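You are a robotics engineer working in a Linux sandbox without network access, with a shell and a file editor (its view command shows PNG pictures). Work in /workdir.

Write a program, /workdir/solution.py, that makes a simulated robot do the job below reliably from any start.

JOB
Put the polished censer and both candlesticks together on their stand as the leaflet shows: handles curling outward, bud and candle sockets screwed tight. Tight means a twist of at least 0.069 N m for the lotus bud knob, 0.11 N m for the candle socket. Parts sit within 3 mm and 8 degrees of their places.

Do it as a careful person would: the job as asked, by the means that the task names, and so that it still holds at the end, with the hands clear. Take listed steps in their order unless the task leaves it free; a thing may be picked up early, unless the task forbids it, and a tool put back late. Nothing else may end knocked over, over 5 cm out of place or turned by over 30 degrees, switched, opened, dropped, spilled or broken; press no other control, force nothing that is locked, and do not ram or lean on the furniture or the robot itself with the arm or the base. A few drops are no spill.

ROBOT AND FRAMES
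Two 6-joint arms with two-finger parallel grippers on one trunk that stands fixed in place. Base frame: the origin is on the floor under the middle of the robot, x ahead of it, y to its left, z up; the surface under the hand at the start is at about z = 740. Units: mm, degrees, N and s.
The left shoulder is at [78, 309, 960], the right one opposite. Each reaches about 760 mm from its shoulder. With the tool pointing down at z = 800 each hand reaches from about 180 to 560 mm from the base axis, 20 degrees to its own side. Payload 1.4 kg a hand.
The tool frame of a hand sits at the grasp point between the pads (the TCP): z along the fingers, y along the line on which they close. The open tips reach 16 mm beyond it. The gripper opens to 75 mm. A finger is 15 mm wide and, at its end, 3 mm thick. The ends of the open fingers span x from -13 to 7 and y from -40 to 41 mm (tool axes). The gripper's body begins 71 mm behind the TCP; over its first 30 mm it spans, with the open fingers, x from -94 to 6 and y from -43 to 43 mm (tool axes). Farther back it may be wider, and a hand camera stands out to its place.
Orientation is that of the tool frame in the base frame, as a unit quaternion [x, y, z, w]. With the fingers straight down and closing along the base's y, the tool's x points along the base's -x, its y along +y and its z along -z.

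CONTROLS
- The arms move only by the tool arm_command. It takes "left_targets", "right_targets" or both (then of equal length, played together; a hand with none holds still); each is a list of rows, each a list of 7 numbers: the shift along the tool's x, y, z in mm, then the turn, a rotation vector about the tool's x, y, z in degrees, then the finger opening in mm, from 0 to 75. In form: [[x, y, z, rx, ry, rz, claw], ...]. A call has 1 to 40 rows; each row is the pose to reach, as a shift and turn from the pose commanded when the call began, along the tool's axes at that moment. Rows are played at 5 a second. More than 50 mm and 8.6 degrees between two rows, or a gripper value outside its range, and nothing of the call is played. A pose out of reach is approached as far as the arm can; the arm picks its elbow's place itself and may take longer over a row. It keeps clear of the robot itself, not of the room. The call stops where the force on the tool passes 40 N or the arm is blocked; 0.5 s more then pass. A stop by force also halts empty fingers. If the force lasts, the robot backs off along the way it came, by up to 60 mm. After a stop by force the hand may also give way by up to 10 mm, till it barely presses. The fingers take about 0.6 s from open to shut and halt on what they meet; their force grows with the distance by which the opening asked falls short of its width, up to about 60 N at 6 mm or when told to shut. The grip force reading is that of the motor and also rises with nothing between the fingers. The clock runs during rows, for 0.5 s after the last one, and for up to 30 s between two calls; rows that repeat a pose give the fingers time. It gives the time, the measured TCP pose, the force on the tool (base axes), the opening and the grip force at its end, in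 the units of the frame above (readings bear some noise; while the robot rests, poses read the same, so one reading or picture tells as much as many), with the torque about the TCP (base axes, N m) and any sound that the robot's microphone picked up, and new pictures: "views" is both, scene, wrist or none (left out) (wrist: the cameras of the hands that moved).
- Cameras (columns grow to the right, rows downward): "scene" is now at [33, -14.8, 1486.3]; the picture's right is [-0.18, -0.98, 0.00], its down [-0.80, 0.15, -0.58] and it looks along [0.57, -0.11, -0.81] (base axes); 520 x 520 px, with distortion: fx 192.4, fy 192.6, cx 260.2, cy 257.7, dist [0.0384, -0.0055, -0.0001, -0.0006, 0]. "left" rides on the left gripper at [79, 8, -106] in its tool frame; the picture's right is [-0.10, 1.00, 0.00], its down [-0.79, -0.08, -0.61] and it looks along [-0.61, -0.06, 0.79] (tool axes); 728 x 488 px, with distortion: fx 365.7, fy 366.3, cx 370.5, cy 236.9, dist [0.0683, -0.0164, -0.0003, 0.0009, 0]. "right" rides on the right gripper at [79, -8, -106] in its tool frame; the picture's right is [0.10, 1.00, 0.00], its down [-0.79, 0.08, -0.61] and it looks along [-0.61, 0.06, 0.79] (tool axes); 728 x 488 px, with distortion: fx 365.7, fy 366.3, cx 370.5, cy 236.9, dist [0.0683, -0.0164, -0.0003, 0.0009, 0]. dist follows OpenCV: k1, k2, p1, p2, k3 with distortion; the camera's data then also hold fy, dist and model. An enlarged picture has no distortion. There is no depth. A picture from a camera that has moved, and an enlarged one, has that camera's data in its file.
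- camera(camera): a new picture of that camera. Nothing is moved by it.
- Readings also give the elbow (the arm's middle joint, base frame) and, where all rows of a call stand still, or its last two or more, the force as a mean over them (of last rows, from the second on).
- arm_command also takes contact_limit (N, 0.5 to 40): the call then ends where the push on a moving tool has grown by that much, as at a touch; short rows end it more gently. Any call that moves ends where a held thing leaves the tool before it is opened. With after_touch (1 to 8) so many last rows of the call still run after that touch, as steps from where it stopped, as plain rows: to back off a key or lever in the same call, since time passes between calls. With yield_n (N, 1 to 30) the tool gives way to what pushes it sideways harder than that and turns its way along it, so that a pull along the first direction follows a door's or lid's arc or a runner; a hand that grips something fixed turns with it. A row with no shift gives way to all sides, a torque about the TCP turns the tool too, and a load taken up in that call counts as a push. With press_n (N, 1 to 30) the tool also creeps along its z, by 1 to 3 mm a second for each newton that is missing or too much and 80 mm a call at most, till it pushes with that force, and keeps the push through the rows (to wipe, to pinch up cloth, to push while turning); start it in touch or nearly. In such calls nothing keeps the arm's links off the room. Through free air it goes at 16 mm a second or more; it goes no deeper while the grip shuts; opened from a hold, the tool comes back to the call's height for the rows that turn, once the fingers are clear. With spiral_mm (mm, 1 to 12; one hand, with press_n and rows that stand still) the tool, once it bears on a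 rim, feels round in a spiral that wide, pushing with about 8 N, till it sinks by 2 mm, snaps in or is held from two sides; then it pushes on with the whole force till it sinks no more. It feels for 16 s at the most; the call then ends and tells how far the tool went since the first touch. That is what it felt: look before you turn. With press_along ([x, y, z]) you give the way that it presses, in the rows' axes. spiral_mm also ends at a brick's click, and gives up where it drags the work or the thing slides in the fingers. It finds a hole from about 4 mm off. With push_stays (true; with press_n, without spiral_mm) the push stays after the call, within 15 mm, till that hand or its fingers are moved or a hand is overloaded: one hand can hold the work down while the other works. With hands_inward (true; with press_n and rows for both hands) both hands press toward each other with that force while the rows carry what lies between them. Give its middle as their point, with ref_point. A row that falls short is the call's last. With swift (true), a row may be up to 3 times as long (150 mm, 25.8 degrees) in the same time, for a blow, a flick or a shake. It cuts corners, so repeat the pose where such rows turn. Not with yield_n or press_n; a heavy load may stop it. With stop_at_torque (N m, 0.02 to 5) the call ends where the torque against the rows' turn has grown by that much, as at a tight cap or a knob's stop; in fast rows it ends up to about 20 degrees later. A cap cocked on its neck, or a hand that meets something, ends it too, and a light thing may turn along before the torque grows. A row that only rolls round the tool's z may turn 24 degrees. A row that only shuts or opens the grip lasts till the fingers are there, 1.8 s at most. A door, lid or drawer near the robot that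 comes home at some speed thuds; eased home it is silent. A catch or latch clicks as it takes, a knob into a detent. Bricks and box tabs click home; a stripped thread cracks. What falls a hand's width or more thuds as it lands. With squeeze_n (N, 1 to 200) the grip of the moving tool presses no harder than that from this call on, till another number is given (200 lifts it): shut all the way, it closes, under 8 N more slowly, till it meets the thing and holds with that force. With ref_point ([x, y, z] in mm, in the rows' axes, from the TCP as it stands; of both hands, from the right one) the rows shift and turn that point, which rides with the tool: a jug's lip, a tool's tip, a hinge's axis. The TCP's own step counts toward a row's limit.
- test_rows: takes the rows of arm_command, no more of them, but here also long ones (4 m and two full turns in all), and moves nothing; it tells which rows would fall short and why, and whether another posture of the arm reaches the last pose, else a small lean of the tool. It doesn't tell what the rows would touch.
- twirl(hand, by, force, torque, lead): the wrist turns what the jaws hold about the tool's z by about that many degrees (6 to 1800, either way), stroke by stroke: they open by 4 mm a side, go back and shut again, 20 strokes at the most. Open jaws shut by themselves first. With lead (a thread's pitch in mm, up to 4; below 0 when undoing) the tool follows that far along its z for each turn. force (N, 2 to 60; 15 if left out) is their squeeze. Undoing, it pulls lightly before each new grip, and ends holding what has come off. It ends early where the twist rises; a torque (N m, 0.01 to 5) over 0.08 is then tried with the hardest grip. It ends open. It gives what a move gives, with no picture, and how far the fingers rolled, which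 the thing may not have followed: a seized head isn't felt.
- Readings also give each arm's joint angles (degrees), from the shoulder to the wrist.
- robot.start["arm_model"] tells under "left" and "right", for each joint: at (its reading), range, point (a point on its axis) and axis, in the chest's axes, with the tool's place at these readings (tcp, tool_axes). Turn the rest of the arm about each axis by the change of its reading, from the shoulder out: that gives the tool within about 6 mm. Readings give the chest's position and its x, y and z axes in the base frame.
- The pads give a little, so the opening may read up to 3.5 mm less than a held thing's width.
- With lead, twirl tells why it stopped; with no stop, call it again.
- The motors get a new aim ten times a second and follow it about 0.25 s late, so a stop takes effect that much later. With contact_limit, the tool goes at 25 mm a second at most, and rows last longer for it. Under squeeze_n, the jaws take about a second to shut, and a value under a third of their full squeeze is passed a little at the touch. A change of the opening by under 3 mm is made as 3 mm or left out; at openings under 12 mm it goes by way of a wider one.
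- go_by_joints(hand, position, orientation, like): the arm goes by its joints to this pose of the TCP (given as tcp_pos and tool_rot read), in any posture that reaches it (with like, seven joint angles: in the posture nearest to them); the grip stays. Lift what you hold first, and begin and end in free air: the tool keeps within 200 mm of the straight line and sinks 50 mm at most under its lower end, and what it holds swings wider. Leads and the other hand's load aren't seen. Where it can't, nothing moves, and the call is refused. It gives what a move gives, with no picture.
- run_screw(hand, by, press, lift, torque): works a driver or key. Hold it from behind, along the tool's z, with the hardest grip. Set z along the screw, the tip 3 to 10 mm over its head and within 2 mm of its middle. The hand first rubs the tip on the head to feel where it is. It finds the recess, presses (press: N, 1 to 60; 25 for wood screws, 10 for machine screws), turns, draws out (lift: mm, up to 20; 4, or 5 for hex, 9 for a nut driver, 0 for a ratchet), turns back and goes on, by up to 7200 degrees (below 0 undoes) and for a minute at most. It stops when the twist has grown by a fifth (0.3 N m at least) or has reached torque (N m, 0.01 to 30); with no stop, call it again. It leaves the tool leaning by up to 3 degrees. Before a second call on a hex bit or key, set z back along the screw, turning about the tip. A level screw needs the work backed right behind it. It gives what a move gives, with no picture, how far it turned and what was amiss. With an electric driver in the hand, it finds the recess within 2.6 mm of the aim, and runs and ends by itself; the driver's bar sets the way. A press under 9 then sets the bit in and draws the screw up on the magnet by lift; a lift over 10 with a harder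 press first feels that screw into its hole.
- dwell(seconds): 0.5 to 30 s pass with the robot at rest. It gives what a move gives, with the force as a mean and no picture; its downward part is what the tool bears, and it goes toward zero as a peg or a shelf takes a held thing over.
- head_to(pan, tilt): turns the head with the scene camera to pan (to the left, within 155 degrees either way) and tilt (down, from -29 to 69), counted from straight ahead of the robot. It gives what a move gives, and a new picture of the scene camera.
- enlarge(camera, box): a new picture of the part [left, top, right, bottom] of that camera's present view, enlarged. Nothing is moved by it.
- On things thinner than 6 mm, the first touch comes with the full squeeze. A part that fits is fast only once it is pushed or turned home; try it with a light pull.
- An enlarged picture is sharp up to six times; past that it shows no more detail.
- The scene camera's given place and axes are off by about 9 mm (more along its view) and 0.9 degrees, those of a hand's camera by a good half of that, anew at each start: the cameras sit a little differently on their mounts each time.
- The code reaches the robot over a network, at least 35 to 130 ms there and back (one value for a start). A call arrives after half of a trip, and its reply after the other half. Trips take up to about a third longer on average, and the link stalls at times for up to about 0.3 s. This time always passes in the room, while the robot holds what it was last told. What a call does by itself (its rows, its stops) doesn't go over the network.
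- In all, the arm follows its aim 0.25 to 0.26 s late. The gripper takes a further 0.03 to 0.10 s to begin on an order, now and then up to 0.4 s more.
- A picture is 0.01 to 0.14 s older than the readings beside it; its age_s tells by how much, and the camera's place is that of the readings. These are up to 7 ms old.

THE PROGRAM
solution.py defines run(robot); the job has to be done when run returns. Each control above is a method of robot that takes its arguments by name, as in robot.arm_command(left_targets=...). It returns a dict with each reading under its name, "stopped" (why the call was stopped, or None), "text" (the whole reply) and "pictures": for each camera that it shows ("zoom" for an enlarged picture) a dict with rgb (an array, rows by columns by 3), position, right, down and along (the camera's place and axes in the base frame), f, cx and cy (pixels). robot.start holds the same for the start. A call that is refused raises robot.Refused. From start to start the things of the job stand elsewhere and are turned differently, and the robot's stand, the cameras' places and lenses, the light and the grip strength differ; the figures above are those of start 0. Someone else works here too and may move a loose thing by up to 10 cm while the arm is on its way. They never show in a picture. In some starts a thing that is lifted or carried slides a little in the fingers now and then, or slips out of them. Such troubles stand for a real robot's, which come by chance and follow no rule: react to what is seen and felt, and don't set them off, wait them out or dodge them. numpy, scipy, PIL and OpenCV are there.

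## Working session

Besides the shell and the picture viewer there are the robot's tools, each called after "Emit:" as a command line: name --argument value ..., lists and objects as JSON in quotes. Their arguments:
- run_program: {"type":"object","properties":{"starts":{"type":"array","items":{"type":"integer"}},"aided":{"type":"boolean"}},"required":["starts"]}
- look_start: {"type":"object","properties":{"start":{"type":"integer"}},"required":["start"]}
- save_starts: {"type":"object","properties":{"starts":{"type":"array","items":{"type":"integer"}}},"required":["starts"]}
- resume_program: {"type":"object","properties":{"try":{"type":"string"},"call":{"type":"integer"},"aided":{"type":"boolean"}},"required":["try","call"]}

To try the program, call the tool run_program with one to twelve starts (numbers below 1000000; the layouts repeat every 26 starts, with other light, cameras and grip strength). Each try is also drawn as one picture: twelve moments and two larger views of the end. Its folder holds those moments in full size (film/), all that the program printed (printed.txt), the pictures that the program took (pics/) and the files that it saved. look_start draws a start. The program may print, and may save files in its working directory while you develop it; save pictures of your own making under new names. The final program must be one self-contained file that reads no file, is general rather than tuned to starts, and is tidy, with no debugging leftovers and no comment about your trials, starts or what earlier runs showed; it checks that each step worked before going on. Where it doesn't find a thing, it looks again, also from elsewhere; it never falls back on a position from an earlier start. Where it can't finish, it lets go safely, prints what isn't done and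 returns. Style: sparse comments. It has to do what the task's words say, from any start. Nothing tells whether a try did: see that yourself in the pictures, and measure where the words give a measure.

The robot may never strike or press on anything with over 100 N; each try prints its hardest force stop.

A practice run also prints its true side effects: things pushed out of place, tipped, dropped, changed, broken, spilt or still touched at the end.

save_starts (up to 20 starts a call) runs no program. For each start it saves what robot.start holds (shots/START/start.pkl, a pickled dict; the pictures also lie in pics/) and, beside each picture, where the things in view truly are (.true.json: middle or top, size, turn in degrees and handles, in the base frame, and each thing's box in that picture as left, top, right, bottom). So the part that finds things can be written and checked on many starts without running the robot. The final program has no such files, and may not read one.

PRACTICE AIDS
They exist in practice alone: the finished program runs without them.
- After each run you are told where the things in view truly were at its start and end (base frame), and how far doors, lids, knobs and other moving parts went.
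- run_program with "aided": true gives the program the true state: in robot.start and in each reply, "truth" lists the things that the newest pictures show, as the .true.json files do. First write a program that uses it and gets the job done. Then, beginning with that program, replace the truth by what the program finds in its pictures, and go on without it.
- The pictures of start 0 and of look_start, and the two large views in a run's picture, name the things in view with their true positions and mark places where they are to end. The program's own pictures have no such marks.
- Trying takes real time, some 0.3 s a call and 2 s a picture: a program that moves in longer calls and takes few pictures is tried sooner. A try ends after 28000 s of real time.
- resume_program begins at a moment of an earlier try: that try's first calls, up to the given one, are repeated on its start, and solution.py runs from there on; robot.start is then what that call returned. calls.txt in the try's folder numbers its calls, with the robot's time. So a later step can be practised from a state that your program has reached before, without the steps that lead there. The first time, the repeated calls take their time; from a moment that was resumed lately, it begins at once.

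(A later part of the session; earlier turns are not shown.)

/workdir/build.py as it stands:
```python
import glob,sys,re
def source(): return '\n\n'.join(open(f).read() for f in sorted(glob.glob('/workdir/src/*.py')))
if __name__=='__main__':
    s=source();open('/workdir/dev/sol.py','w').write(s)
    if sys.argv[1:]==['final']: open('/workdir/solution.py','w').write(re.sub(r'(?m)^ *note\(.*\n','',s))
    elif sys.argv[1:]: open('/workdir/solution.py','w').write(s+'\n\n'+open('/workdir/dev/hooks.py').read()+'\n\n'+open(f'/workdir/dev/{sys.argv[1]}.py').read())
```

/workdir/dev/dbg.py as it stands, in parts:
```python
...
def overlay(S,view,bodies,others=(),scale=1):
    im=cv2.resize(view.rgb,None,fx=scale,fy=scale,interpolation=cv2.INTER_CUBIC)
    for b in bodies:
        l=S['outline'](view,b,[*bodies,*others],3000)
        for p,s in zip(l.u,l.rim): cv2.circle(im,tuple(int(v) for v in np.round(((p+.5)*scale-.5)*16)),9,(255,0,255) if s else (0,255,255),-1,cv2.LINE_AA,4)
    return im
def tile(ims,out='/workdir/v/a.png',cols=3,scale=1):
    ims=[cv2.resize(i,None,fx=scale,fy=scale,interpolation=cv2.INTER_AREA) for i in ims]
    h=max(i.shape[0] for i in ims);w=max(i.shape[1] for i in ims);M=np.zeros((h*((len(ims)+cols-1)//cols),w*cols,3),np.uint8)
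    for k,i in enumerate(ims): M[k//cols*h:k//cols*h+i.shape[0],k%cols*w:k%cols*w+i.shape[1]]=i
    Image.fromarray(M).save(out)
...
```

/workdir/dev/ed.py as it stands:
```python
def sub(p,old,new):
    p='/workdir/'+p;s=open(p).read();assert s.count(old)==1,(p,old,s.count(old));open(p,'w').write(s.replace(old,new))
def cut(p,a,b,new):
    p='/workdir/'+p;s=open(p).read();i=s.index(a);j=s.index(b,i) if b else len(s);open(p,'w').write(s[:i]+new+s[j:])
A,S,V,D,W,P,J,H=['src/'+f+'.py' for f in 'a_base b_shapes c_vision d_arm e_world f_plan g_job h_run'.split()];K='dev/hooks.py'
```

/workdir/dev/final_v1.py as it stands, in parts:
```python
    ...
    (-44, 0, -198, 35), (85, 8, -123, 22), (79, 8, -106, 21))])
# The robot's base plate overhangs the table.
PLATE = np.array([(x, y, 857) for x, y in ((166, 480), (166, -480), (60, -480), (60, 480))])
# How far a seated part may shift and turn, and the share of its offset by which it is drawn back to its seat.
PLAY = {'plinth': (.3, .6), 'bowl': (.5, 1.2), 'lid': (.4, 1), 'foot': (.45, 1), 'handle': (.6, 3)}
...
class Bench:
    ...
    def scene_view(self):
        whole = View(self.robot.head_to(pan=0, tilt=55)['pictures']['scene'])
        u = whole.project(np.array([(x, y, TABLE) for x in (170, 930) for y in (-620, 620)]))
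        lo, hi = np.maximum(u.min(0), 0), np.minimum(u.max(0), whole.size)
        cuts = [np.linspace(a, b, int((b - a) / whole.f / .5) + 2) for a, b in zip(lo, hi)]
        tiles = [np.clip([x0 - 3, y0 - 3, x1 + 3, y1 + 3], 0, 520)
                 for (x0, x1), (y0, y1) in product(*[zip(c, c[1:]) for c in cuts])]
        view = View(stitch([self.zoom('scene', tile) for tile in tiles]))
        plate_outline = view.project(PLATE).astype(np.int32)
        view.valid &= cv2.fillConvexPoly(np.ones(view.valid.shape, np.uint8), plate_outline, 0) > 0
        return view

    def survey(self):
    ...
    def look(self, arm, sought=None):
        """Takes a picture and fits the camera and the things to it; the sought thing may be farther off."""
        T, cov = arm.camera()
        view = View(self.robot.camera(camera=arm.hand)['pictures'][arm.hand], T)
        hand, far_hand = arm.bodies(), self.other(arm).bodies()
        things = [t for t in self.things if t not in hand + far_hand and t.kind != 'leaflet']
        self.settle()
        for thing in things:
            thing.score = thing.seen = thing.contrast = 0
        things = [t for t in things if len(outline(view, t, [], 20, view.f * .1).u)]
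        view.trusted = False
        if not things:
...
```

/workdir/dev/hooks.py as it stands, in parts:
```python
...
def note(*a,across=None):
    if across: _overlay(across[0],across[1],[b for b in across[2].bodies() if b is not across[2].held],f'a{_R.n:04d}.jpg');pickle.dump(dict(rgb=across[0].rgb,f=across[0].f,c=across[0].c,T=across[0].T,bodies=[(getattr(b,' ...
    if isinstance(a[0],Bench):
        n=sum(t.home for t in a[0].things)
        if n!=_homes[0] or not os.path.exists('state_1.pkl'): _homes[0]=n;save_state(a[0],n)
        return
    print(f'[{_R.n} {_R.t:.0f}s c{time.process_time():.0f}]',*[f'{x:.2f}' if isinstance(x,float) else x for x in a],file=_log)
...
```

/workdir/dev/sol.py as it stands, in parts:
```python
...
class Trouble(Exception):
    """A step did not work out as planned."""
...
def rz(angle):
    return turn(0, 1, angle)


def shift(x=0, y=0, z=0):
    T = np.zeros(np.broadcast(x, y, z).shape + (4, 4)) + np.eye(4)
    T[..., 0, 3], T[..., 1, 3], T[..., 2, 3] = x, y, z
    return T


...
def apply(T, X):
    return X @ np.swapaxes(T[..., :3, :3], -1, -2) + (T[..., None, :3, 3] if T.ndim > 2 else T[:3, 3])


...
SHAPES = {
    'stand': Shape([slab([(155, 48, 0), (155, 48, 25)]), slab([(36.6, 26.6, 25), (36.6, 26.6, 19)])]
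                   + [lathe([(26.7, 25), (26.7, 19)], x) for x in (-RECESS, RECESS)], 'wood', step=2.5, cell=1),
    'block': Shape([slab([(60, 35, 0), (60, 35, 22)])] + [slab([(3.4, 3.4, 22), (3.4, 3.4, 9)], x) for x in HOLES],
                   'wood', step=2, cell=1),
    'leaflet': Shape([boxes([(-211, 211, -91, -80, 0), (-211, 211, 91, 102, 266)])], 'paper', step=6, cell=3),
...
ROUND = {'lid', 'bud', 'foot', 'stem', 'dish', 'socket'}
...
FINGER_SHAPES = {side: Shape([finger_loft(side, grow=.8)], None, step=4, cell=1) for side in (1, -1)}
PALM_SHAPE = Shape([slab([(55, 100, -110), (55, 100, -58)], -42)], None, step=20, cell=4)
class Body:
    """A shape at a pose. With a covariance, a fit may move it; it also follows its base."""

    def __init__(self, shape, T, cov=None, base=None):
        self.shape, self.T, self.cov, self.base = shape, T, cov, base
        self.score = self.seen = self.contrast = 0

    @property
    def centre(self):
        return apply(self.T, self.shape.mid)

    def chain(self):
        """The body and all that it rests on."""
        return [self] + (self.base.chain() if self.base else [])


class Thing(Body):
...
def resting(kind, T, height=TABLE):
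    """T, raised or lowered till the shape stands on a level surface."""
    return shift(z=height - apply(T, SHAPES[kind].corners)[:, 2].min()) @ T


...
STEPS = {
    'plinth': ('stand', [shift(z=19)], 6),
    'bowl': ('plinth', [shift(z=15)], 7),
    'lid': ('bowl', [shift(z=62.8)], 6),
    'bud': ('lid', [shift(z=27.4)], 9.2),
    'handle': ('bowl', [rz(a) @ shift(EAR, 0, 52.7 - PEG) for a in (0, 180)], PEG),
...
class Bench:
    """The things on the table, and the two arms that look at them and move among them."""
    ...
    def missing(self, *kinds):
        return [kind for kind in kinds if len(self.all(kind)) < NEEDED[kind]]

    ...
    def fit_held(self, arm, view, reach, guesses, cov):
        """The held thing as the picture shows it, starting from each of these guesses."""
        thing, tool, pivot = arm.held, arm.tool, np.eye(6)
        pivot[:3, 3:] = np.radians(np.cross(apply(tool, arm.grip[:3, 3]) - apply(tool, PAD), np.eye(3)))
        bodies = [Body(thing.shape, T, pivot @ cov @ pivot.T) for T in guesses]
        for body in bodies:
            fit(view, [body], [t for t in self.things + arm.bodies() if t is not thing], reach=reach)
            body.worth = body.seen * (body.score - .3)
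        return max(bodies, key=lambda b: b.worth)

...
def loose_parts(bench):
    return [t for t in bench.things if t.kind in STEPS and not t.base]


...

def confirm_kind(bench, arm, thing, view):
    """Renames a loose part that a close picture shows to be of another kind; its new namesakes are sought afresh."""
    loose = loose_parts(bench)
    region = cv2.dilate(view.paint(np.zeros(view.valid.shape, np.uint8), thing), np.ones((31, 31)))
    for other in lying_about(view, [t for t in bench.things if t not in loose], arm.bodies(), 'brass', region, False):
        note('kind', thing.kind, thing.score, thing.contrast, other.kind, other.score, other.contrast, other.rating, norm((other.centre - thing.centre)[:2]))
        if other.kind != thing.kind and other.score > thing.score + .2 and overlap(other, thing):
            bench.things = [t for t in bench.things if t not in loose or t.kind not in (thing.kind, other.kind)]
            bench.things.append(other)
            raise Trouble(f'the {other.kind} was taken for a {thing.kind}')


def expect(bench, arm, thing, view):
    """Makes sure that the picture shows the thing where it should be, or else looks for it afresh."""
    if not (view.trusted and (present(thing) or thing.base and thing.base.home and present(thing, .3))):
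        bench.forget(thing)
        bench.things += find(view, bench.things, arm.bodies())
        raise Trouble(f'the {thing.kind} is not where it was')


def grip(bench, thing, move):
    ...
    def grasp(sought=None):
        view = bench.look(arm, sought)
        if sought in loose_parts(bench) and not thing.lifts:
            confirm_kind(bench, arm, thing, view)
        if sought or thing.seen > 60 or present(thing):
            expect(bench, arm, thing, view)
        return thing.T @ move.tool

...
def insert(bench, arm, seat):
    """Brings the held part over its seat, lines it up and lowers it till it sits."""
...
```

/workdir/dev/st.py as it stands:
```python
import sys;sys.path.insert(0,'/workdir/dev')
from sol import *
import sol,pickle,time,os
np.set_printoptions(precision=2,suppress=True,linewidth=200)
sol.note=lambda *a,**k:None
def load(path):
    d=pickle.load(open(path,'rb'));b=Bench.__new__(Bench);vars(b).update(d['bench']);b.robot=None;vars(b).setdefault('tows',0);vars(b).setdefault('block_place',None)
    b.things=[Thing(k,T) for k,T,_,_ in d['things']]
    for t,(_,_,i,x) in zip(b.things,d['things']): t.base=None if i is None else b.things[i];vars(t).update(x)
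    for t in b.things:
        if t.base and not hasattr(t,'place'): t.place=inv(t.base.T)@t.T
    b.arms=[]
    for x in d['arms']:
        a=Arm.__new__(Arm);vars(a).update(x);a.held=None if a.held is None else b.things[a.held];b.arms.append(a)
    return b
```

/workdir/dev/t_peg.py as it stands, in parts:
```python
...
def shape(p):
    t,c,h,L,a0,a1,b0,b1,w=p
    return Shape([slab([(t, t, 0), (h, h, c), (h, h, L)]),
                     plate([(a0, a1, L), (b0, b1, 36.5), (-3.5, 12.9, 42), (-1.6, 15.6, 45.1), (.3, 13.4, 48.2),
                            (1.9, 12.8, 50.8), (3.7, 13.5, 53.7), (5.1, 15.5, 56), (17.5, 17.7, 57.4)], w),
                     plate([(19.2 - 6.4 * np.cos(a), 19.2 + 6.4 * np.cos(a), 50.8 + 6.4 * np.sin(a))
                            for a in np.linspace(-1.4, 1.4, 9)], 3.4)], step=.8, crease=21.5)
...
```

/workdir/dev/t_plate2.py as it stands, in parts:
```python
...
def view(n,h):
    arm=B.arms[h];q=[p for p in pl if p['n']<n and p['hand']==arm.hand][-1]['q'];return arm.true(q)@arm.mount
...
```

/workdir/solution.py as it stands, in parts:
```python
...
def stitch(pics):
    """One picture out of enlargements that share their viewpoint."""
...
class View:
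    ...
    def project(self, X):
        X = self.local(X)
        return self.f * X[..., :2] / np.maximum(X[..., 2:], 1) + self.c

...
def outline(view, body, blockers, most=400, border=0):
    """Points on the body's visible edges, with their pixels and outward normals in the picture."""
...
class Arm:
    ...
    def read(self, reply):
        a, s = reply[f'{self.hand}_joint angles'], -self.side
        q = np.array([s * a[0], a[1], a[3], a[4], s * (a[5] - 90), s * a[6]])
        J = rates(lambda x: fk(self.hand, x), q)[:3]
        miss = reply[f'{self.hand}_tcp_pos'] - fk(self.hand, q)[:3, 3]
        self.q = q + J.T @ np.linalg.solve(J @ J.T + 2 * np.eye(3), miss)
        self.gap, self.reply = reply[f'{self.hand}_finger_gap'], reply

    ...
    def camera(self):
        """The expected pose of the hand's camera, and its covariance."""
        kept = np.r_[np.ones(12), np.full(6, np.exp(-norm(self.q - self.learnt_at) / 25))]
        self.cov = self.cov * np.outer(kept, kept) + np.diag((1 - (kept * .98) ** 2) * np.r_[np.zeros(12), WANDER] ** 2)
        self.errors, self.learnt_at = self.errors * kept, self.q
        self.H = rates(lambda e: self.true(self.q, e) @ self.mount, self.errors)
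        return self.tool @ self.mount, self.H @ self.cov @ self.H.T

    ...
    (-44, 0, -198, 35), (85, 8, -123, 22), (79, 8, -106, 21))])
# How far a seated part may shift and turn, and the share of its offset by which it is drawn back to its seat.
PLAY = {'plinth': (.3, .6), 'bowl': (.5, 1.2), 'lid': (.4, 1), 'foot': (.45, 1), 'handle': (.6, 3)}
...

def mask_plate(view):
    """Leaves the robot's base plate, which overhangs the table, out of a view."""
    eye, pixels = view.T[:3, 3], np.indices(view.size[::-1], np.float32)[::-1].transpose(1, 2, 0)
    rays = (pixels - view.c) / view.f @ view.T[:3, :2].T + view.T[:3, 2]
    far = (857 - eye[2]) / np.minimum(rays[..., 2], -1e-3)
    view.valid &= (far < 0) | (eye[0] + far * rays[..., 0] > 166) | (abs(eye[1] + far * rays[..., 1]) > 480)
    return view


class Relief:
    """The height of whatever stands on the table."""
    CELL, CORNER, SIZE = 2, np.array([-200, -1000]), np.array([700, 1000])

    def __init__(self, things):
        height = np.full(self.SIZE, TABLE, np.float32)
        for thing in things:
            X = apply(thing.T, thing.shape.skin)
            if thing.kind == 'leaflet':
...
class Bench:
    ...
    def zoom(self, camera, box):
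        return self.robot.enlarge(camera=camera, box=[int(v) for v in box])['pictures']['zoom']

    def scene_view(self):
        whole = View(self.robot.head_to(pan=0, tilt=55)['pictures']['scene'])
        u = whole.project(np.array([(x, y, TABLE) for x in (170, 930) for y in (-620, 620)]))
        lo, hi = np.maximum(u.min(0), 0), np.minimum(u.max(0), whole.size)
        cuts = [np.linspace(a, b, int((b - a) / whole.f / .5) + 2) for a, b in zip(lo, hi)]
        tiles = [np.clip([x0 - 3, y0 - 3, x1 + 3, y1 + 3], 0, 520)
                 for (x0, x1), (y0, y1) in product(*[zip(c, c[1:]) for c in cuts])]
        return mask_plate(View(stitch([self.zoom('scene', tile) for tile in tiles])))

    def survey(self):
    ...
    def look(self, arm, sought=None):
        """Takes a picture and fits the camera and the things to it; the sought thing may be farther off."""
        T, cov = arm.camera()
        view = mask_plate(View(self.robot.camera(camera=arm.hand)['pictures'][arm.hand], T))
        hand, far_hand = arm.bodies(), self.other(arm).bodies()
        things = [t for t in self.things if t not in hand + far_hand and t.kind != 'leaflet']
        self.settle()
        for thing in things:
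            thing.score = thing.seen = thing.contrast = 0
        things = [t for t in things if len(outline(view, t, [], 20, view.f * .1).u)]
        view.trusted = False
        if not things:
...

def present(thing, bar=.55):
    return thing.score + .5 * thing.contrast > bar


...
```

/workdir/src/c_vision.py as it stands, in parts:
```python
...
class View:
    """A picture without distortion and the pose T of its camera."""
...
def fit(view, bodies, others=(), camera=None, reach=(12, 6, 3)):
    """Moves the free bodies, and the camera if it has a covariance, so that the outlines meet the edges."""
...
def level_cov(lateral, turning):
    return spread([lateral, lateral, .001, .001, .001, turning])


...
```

```bash
cd /workdir; cat > /tmp/t4.py <<'EOF'
import sys;sys.path.insert(0,'/workdir/dev')
from ed import *
cut(J,"def confirm_kind(","def expect(",'''def confirm_kind(bench, arm, thing, view):
    """Renames a round part that a close picture shows to be a look-alike; both kinds are then sought afresh."""
    loose, rivals = loose_parts(bench), []
    blockers = [t for t in bench.things + arm.bodies() if t is not thing]
    kinds = ({t.kind for t in loose} | set(bench.missing(*STEPS))) & ROUND
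    for kind, way in product(kinds, rz([0, 180])):
        if abs(SHAPES[kind].hi[0] - thing.shape.hi[0]) < 3:
            T = shift(*thing.centre) @ way @ shift(*-thing.centre) @ thing.T @ shift(*thing.shape.mid - SHAPES[kind].mid)
            rivals.append(Thing(kind, resting(kind, T, apply(thing.T, thing.shape.corners)[:, 2].min())))
            rivals[-1].cov = level_cov(3, 8)
            fit(view, rivals[-1:], blockers, reach=(14, 8, 4, 2.5, 2))
    best = max(rivals, key=lambda t: t.worth)
    own = max(t.worth for t in [thing, *rivals] if t.kind == thing.kind)
    note('kind', thing.kind, thing.score, own, best.kind, best.score, best.worth)
    if best.score > .5 and best.worth > 1.5 * max(own, 0) + 20:
        bench.things = [t for t in bench.things if t not in loose or t.kind not in (thing.kind, best.kind)] + [best]
        raise Trouble(f'the {best.kind} was taken for a {thing.kind}')


''')
sub(J,"        if sought in loose_parts(bench) and not thing.lifts:","        if sought in loose_parts(bench) and kind in ROUND:")
sub(W,"""            body.worth = body.seen * (body.score - .3)
""","")
sub(S,'''    def chain(self):''','''    @property
    def worth(self):
        """How much of the picture the last fit explains."""
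        return self.seen * (self.score - .3)

    def chain(self):''')
EOF
python /tmp/t4.py; python build.py; cd dev; cat > t_kind.py <<'EOF'
from st import *
import glob
def one(f):
    d=pickle.load(open(f,'rb'))
    v=View(dict(rgb=d['rgb'],f=d['f'],cx=d['c'][0],cy=d['c'][1]),d['T']);v.valid=d['valid']
    B=Bench.__new__(Bench);B.things=[Thing(k,T) for k,T,*_ in d['things']]
    for t,x in zip(B.things,d['things']): t.base=None if x[4] is None else B.things[x[4]]
    class A:
        def bodies(s): return [Body(S,T) for S,T in zip([PALM_SHAPE,*FINGER_SHAPES.values()],d['hand'])]
    t=B.things[d['i']]
    if t.kind not in ROUND: return
    out=[];sol.note=lambda *a,**k:out.extend(f'{x:.2f}' if isinstance(x,float) else x for x in a[1:])
    t0=time.time()
    try: confirm_kind(B,A(),t,v);r=t.kind
    except Trouble as e: r=B.things[-1].kind
    print('ok ' if r==d['truth'] else 'BAD',d['truth'],'as',*out,f'{time.time()-t0:.2f}s')
for r in sys.argv[1:]:
    for i in range(len(glob.glob(f'/workdir/runs/{r}/kind*.pkl'))): one(f'/workdir/runs/{r}/kind{i}.pkl')
EOF
OPENBLAS_NUM_THREADS=1 python t_kind.py 066_start48 066_start36
```

```text
ok  foot as foot 0 228.55 foot 0.66 228.55 0.13s
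ok  foot as lid 0 -0.00 foot 0.70 418.90 0.17s
ok  socket as socket 0 132.60 socket 0.76 132.60 0.11s
ok  socket as bud 0 66.85 socket 0.85 158.86 0.11s
ok  stem as stem 0 261.70 stem 0.74 261.70 0.12s
ok  bud as bud 0 99.35 bud 0.78 99.35 0.11s
BAD bud as socket 0 -0.00 bud 0.49 33.94 0.12s
ok  dish as dish 0 610.70 dish 0.76 610.70 0.16s
ok  dish as lid 0 174.74 dish 0.70 500.37 0.15s
ok  dish as foot 0 23.29 dish 0.68 395.95 0.15s
ok  foot as foot 0 276.51 foot 0.67 276.51 0.15s
ok  foot as lid 0 17.84 foot 0.65 370.51 0.15s
ok  dish as dish 0 680.39 dish 0.80 680.39 0.15s
ok  dish as lid 0 202.99 dish 0.77 596.76 0.16s
ok  dish as foot 0 40.03 dish 0.73 453.20 0.16s
ok  stem as stem 0 191.76 stem 0.60 191.76 0.12s
ok  lid as lid 0 -0.00 lid 0.30 -0.84 0.16s
BAD lid as dish 0 -0.00 lid 0.47 96.94 0.17s
ok  socket as socket 0 87.11 socket 0.69 87.11 0.11s
ok  socket as bud 0 37.91 socket 0.71 83.37 0.11s
ok  lid as lid 0 288.17 lid 0.76 288.17 0.18s
ok  lid as dish 0 33.66 lid 0.72 282.18 0.17s
ok  foot as foot 0 266.30 foot 0.74 266.30 0.12s
ok  foot as lid 0 -0.00 foot 0.70 438.29 0.16s
ok  dish as dish 0 -0.00 lid 0.01 -187.56 0.17s
BAD dish as lid 0 -0.00 lid 0.01 -174.14 0.18s
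BAD dish as foot 0 -0.00 lid 0.01 -111.80 0.15s
ok  foot as foot 0 323.38 foot 0.70 323.38 0.17s
ok  foot as lid 0 3.97 foot 0.68 390.88 0.17s
ok  stem as stem 0 267.66 stem 0.70 267.66 0.12s
ok  stem as stem 0 236.36 stem 0.70 236.36 0.12s
ok  bud as bud 0 97.36 bud 0.65 97.36 0.13s
ok  bud as socket 0 -0.00 bud 0.59 57.90 0.13s
ok  dish as dish 0 703.43 dish 0.79 703.43 0.17s
ok  dish as lid 0 230.91 dish 0.72 549.82 0.17s
ok  dish as foot 0 24.35 dish 0.72 461.35 0.16s
ok  socket as socket 0 110.60 socket 0.76 110.60 0.11s
ok  socket as bud 0 41.64 socket 0.75 109.74 0.11s
ok  socket as socket 0 125.85 socket 0.79 125.85 0.12s
ok  socket as bud 0 56.86 socket 0.74 110.23 0.12s
```

```bash
cd /workdir; sed -i 's/if best.score > .5 and best.worth > 1.5/if best.score > .42 and best.worth > 1.5/' src/g_job.py; python build.py; cd dev; python - <<'EOF'
from st import *
from dbg import *
ims=[]
for i in (17,18,19,20):
    d=pickle.load(open(f'/workdir/runs/066_start48/kind{i}.pkl','rb'))
    v=View(dict(rgb=d['rgb'],f=d['f'],cx=d['c'][0],cy=d['c'][1]),d['T']);v.valid=d['valid']
    th=[Thing(k,T) for k,T,*_ in d['things'] if k!='leaflet']
    hand=[Body(S,T) for S,T in zip([PALM_SHAPE,*FINGER_SHAPES.values()],d['hand'])]
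    im=overlay(vars(sol),v,th,hand);im[~v.valid]=im[~v.valid]//2+np.array([0,80,0],np.uint8);ims.append(im);print(d['truth'],d['things'][d['i']][0],d['T'][:3,3],d['things'][d['i']][1][:3,3])
tile(ims,'/tmp/k.png',2)
EOF
```

```text
plinth plinth [ 195.68 -283.22  927.17] [ 219.6  -275.21  740.  ]
lid lid [ 169.59 -143.45  942.1 ] [ 209.11 -139.8   740.  ]
lid dish [ 170.61 -130.8   917.75] [ 209.11 -139.8   740.  ]
socket socket [176.42  48.8  921.43] [206.18  27.09 750.91]
```

View /tmp/k.png

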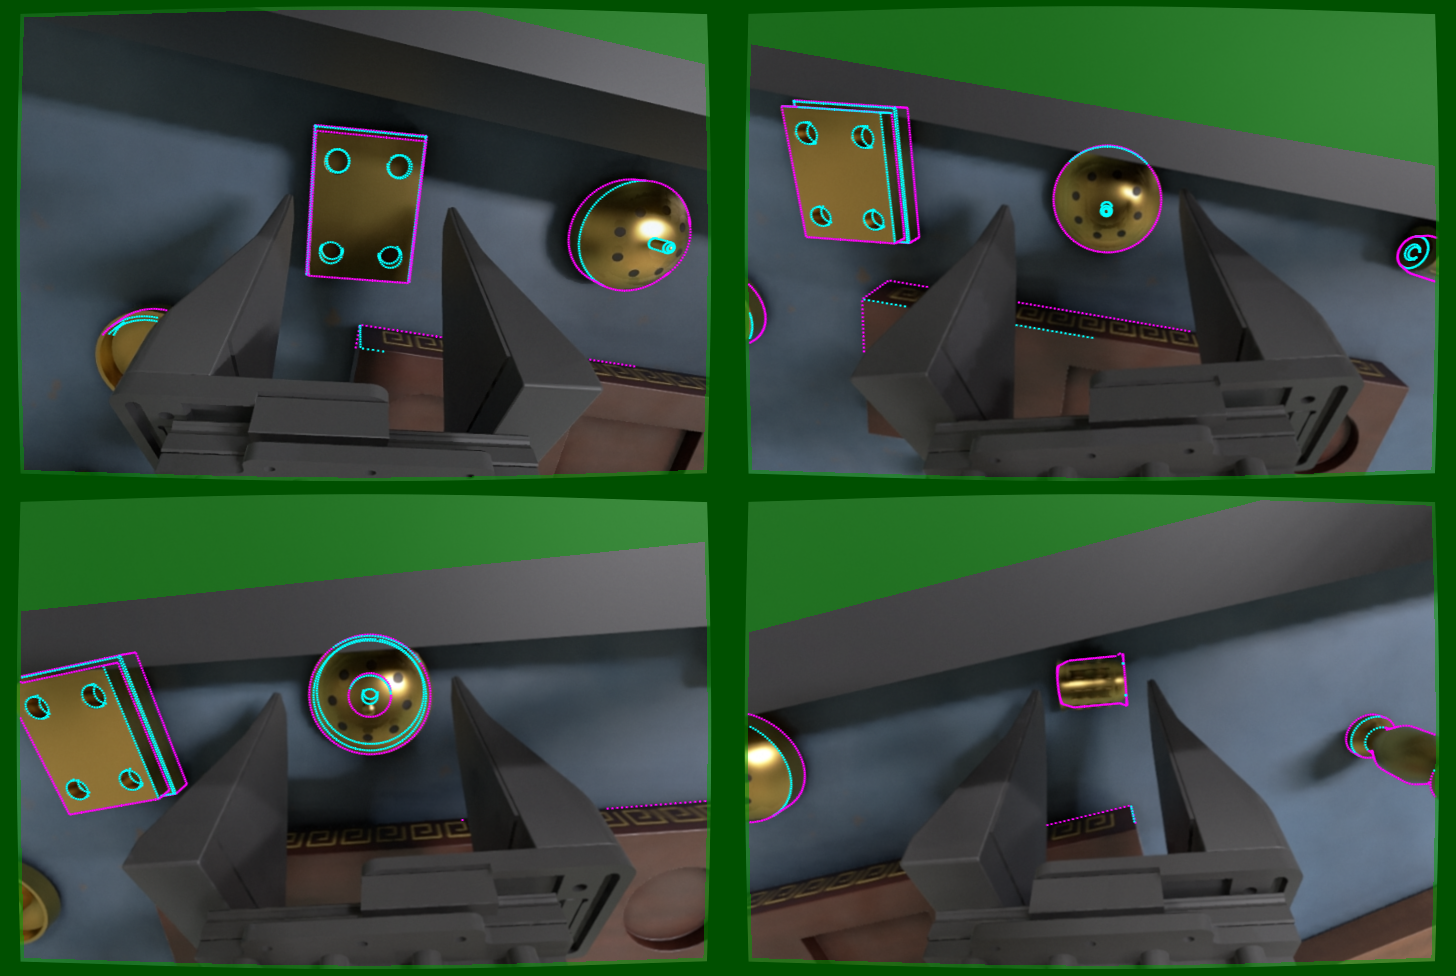

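```bash
cd /workdir; cat > /tmp/t5.py <<'EOF'
import sys;sys.path.insert(0,'/workdir/dev')
from ed import *
cut(W,"def mask_plate(","class Relief:","")
sub(W,"# How far a seated part may shift","""# The robot's base plate overhangs the table.
PLATE = np.array([(x, y, 857) for x, y in ((166, 480), (166, -480), (60, -480), (60, 480))])
# How far a seated part may shift""")
sub(W,"""        return mask_plate(View(stitch([self.zoom('scene', tile) for tile in tiles])))
""","""        view = View(stitch([self.zoom('scene', tile) for tile in tiles]))
        plate_outline = view.project(PLATE).astype(np.int32)
        view.valid &= cv2.fillConvexPoly(np.ones(view.valid.shape, np.uint8), plate_outline, 0) > 0
        return view
""")
sub(W,"view = mask_plate(View(self.robot.camera(camera=arm.hand)['pictures'][arm.hand], T))","view = View(self.robot.camera(camera=arm.hand)['pictures'][arm.hand], T)")
sub(W,"""def present(thing, bar=.55):
    return thing.score + .5 * thing.contrast > bar""",'''def present(thing, bar=None):
    """Whether the last fit found the thing; the ribbed bud has the weakest outline."""
    return thing.score + .5 * thing.contrast > (bar or (.45 if thing.kind == 'bud' else .55))''')
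sub(J,"""            T = shift(*thing.centre) @ way @ shift(*-thing.centre) @ thing.T @ shift(*thing.shape.mid - SHAPES[kind].mid)
""","""            T = shift(*thing.centre) @ way @ shift(*-thing.T[:3, 3]) @ thing.T @ shift(*-SHAPES[kind].mid)
""")
EOF
python /tmp/t5.py; python build.py final; python dev/lint.py; diff dev/final_v1.py solution.py; cd dev; OPENBLAS_NUM_THREADS=1 python t_kind.py 066_start48 066_start36 | cut -c1-3 | sort | uniq -c; grep -n "present(" ../src/*.py | cut -c1-150
```

```text
undefined set()
result unused grip
result unused insert
result unused centre
result unused worth
result unused tool
result unused lower
2118 lines
273a274,278
>     @property
>     def worth(self):
>         """How much of the picture the last fit explains."""
>         return self.seen * (self.score - .3)
> 
666c671
<     worth = np.array([[max(row[k].rating - .75, 0) ** 2 if k in row else 0 for k in slots] for row in rows])
---
>     worth = np.array([[max(row[k].rating - .75, 0) if k in row else 0 for k in slots] for row in rows])
1229d1233
<             body.worth = body.seen * (body.score - .3)
1380,1381c1384,1386
< def present(thing, bar=.55):
<     return thing.score + .5 * thing.contrast > bar
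---
> def present(thing, bar=None):
>     """Whether the last fit found the thing; the ribbed bud has the weakest outline."""
>     return thing.score + .5 * thing.contrast > (bar or (.45 if thing.kind == 'bud' else .55))
1746a1752,1769
> def confirm_kind(bench, arm, thing, view):
>     """Renames a round part that a close picture shows to be a look-alike; both kinds are then sought afresh."""
>     loose, rivals = loose_parts(bench), []
>     blockers = [t for t in bench.things + arm.bodies() if t is not thing]
>     kinds = ({t.kind for t in loose} | set(bench.missing(*STEPS))) & ROUND
>     for kind, way in product(kinds, rz([0, 180])):
>         if abs(SHAPES[kind].hi[0] - thing.shape.hi[0]) < 3:
>             T = shift(*thing.centre) @ way @ shift(*-thing.T[:3, 3]) @ thing.T @ shift(*-SHAPES[kind].mid)
>             rivals.append(Thing(kind, resting(kind, T, apply(thing.T, thing.shape.corners)[:, 2].min())))
>             rivals[-1].cov = level_cov(3, 8)
>             fit(view, rivals[-1:], blockers, reach=(14, 8, 4, 2.5, 2))
>     best = max(rivals, key=lambda t: t.worth)
>     own = max(t.worth for t in [thing, *rivals] if t.kind == thing.kind)
>     if best.score > .42 and best.worth > 1.5 * max(own, 0) + 20:
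>         bench.things = [t for t in bench.things if t not in loose or t.kind not in (thing.kind, best.kind)] + [best]
>         raise Trouble(f'the {best.kind} was taken for a {thing.kind}')
> 
> 
1760a1784,1785
>         if sought in loose_parts(bench) and kind in ROUND:
>             confirm_kind(bench, arm, thing, view)
      2 BAD
     38 ok 
../src/e_world.py:213:            elif thing.seen > 30 and not present(thing):
../src/e_world.py:226:            if not present(free, .25):
../src/e_world.py:240:        if not present(thing):
../src/e_world.py:273:            if not (view.trusted and (thing.base or present(thing))):
../src/e_world.py:440:def present(thing, bar=None):
../src/g_job.py:30:    if not (view.trusted and (present(thing) or thing.base and thing.base.home and present(thing, .3))):
../src/g_job.py:44:        if sought or thing.seen > 60 or present(thing):
../src/g_job.py:119:        if not (view.trusted and any(present(t, .45) for t in bench.things if t.chain()[-1] is base.chain()[-1])):
../src/g_job.py:282:    if not (bench.look(arm).trusted and present(thing, .4)):
```

```bash
cd /workdir && cp solution.py dev/final_v2.py && wc -l solution.py && python -c "import ast;ast.parse(open('solution.py').read())" && diff dev/final_v1.py solution.py
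```

```text
2117 solution.py
273a274,278
>     @property
>     def worth(self):
>         """How much of the picture the last fit explains."""
>         return self.seen * (self.score - .3)
> 
666c671
<     worth = np.array([[max(row[k].rating - .75, 0) ** 2 if k in row else 0 for k in slots] for row in rows])
---
>     worth = np.array([[max(row[k].rating - .75, 0) if k in row else 0 for k in slots] for row in rows])
1229d1233
<             body.worth = body.seen * (body.score - .3)
1380,1381c1384,1386
< def present(thing, bar=.55):
<     return thing.score + .5 * thing.contrast > bar
---
> def present(thing, bar=None):
>     """Whether the last fit found the thing; the ribbed bud has the weakest outline."""
>     return thing.score + .5 * thing.contrast > (bar or (.45 if thing.kind == 'bud' else .55))
1746a1752,1769
> def confirm_kind(bench, arm, thing, view):
>     """Renames a round part that a close picture shows to be a look-alike; both kinds are then sought afresh."""
>     loose, rivals = loose_parts(bench), []
>     blockers = [t for t in bench.things + arm.bodies() if t is not thing]
>     kinds = ({t.kind for t in loose} | set(bench.missing(*STEPS))) & ROUND
>     for kind, way in product(kinds, rz([0, 180])):
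>         if abs(SHAPES[kind].hi[0] - thing.shape.hi[0]) < 3:
>             T = shift(*thing.centre) @ way @ shift(*-thing.T[:3, 3]) @ thing.T @ shift(*-SHAPES[kind].mid)
>             rivals.append(Thing(kind, resting(kind, T, apply(thing.T, thing.shape.corners)[:, 2].min())))
>             rivals[-1].cov = level_cov(3, 8)
>             fit(view, rivals[-1:], blockers, reach=(14, 8, 4, 2.5, 2))
>     best = max(rivals, key=lambda t: t.worth)
>     own = max(t.worth for t in [thing, *rivals] if t.kind == thing.kind)
>     if best.score > .42 and best.worth > 1.5 * max(own, 0) + 20:
>         bench.things = [t for t in bench.things if t not in loose or t.kind not in (thing.kind, best.kind)] + [best]
>         raise Trouble(f'the {best.kind} was taken for a {thing.kind}')
> 
> 
1760a1784,1785
>         if sought in loose_parts(bench) and kind in ROUND:
>             confirm_kind(bench, arm, thing, view)
```

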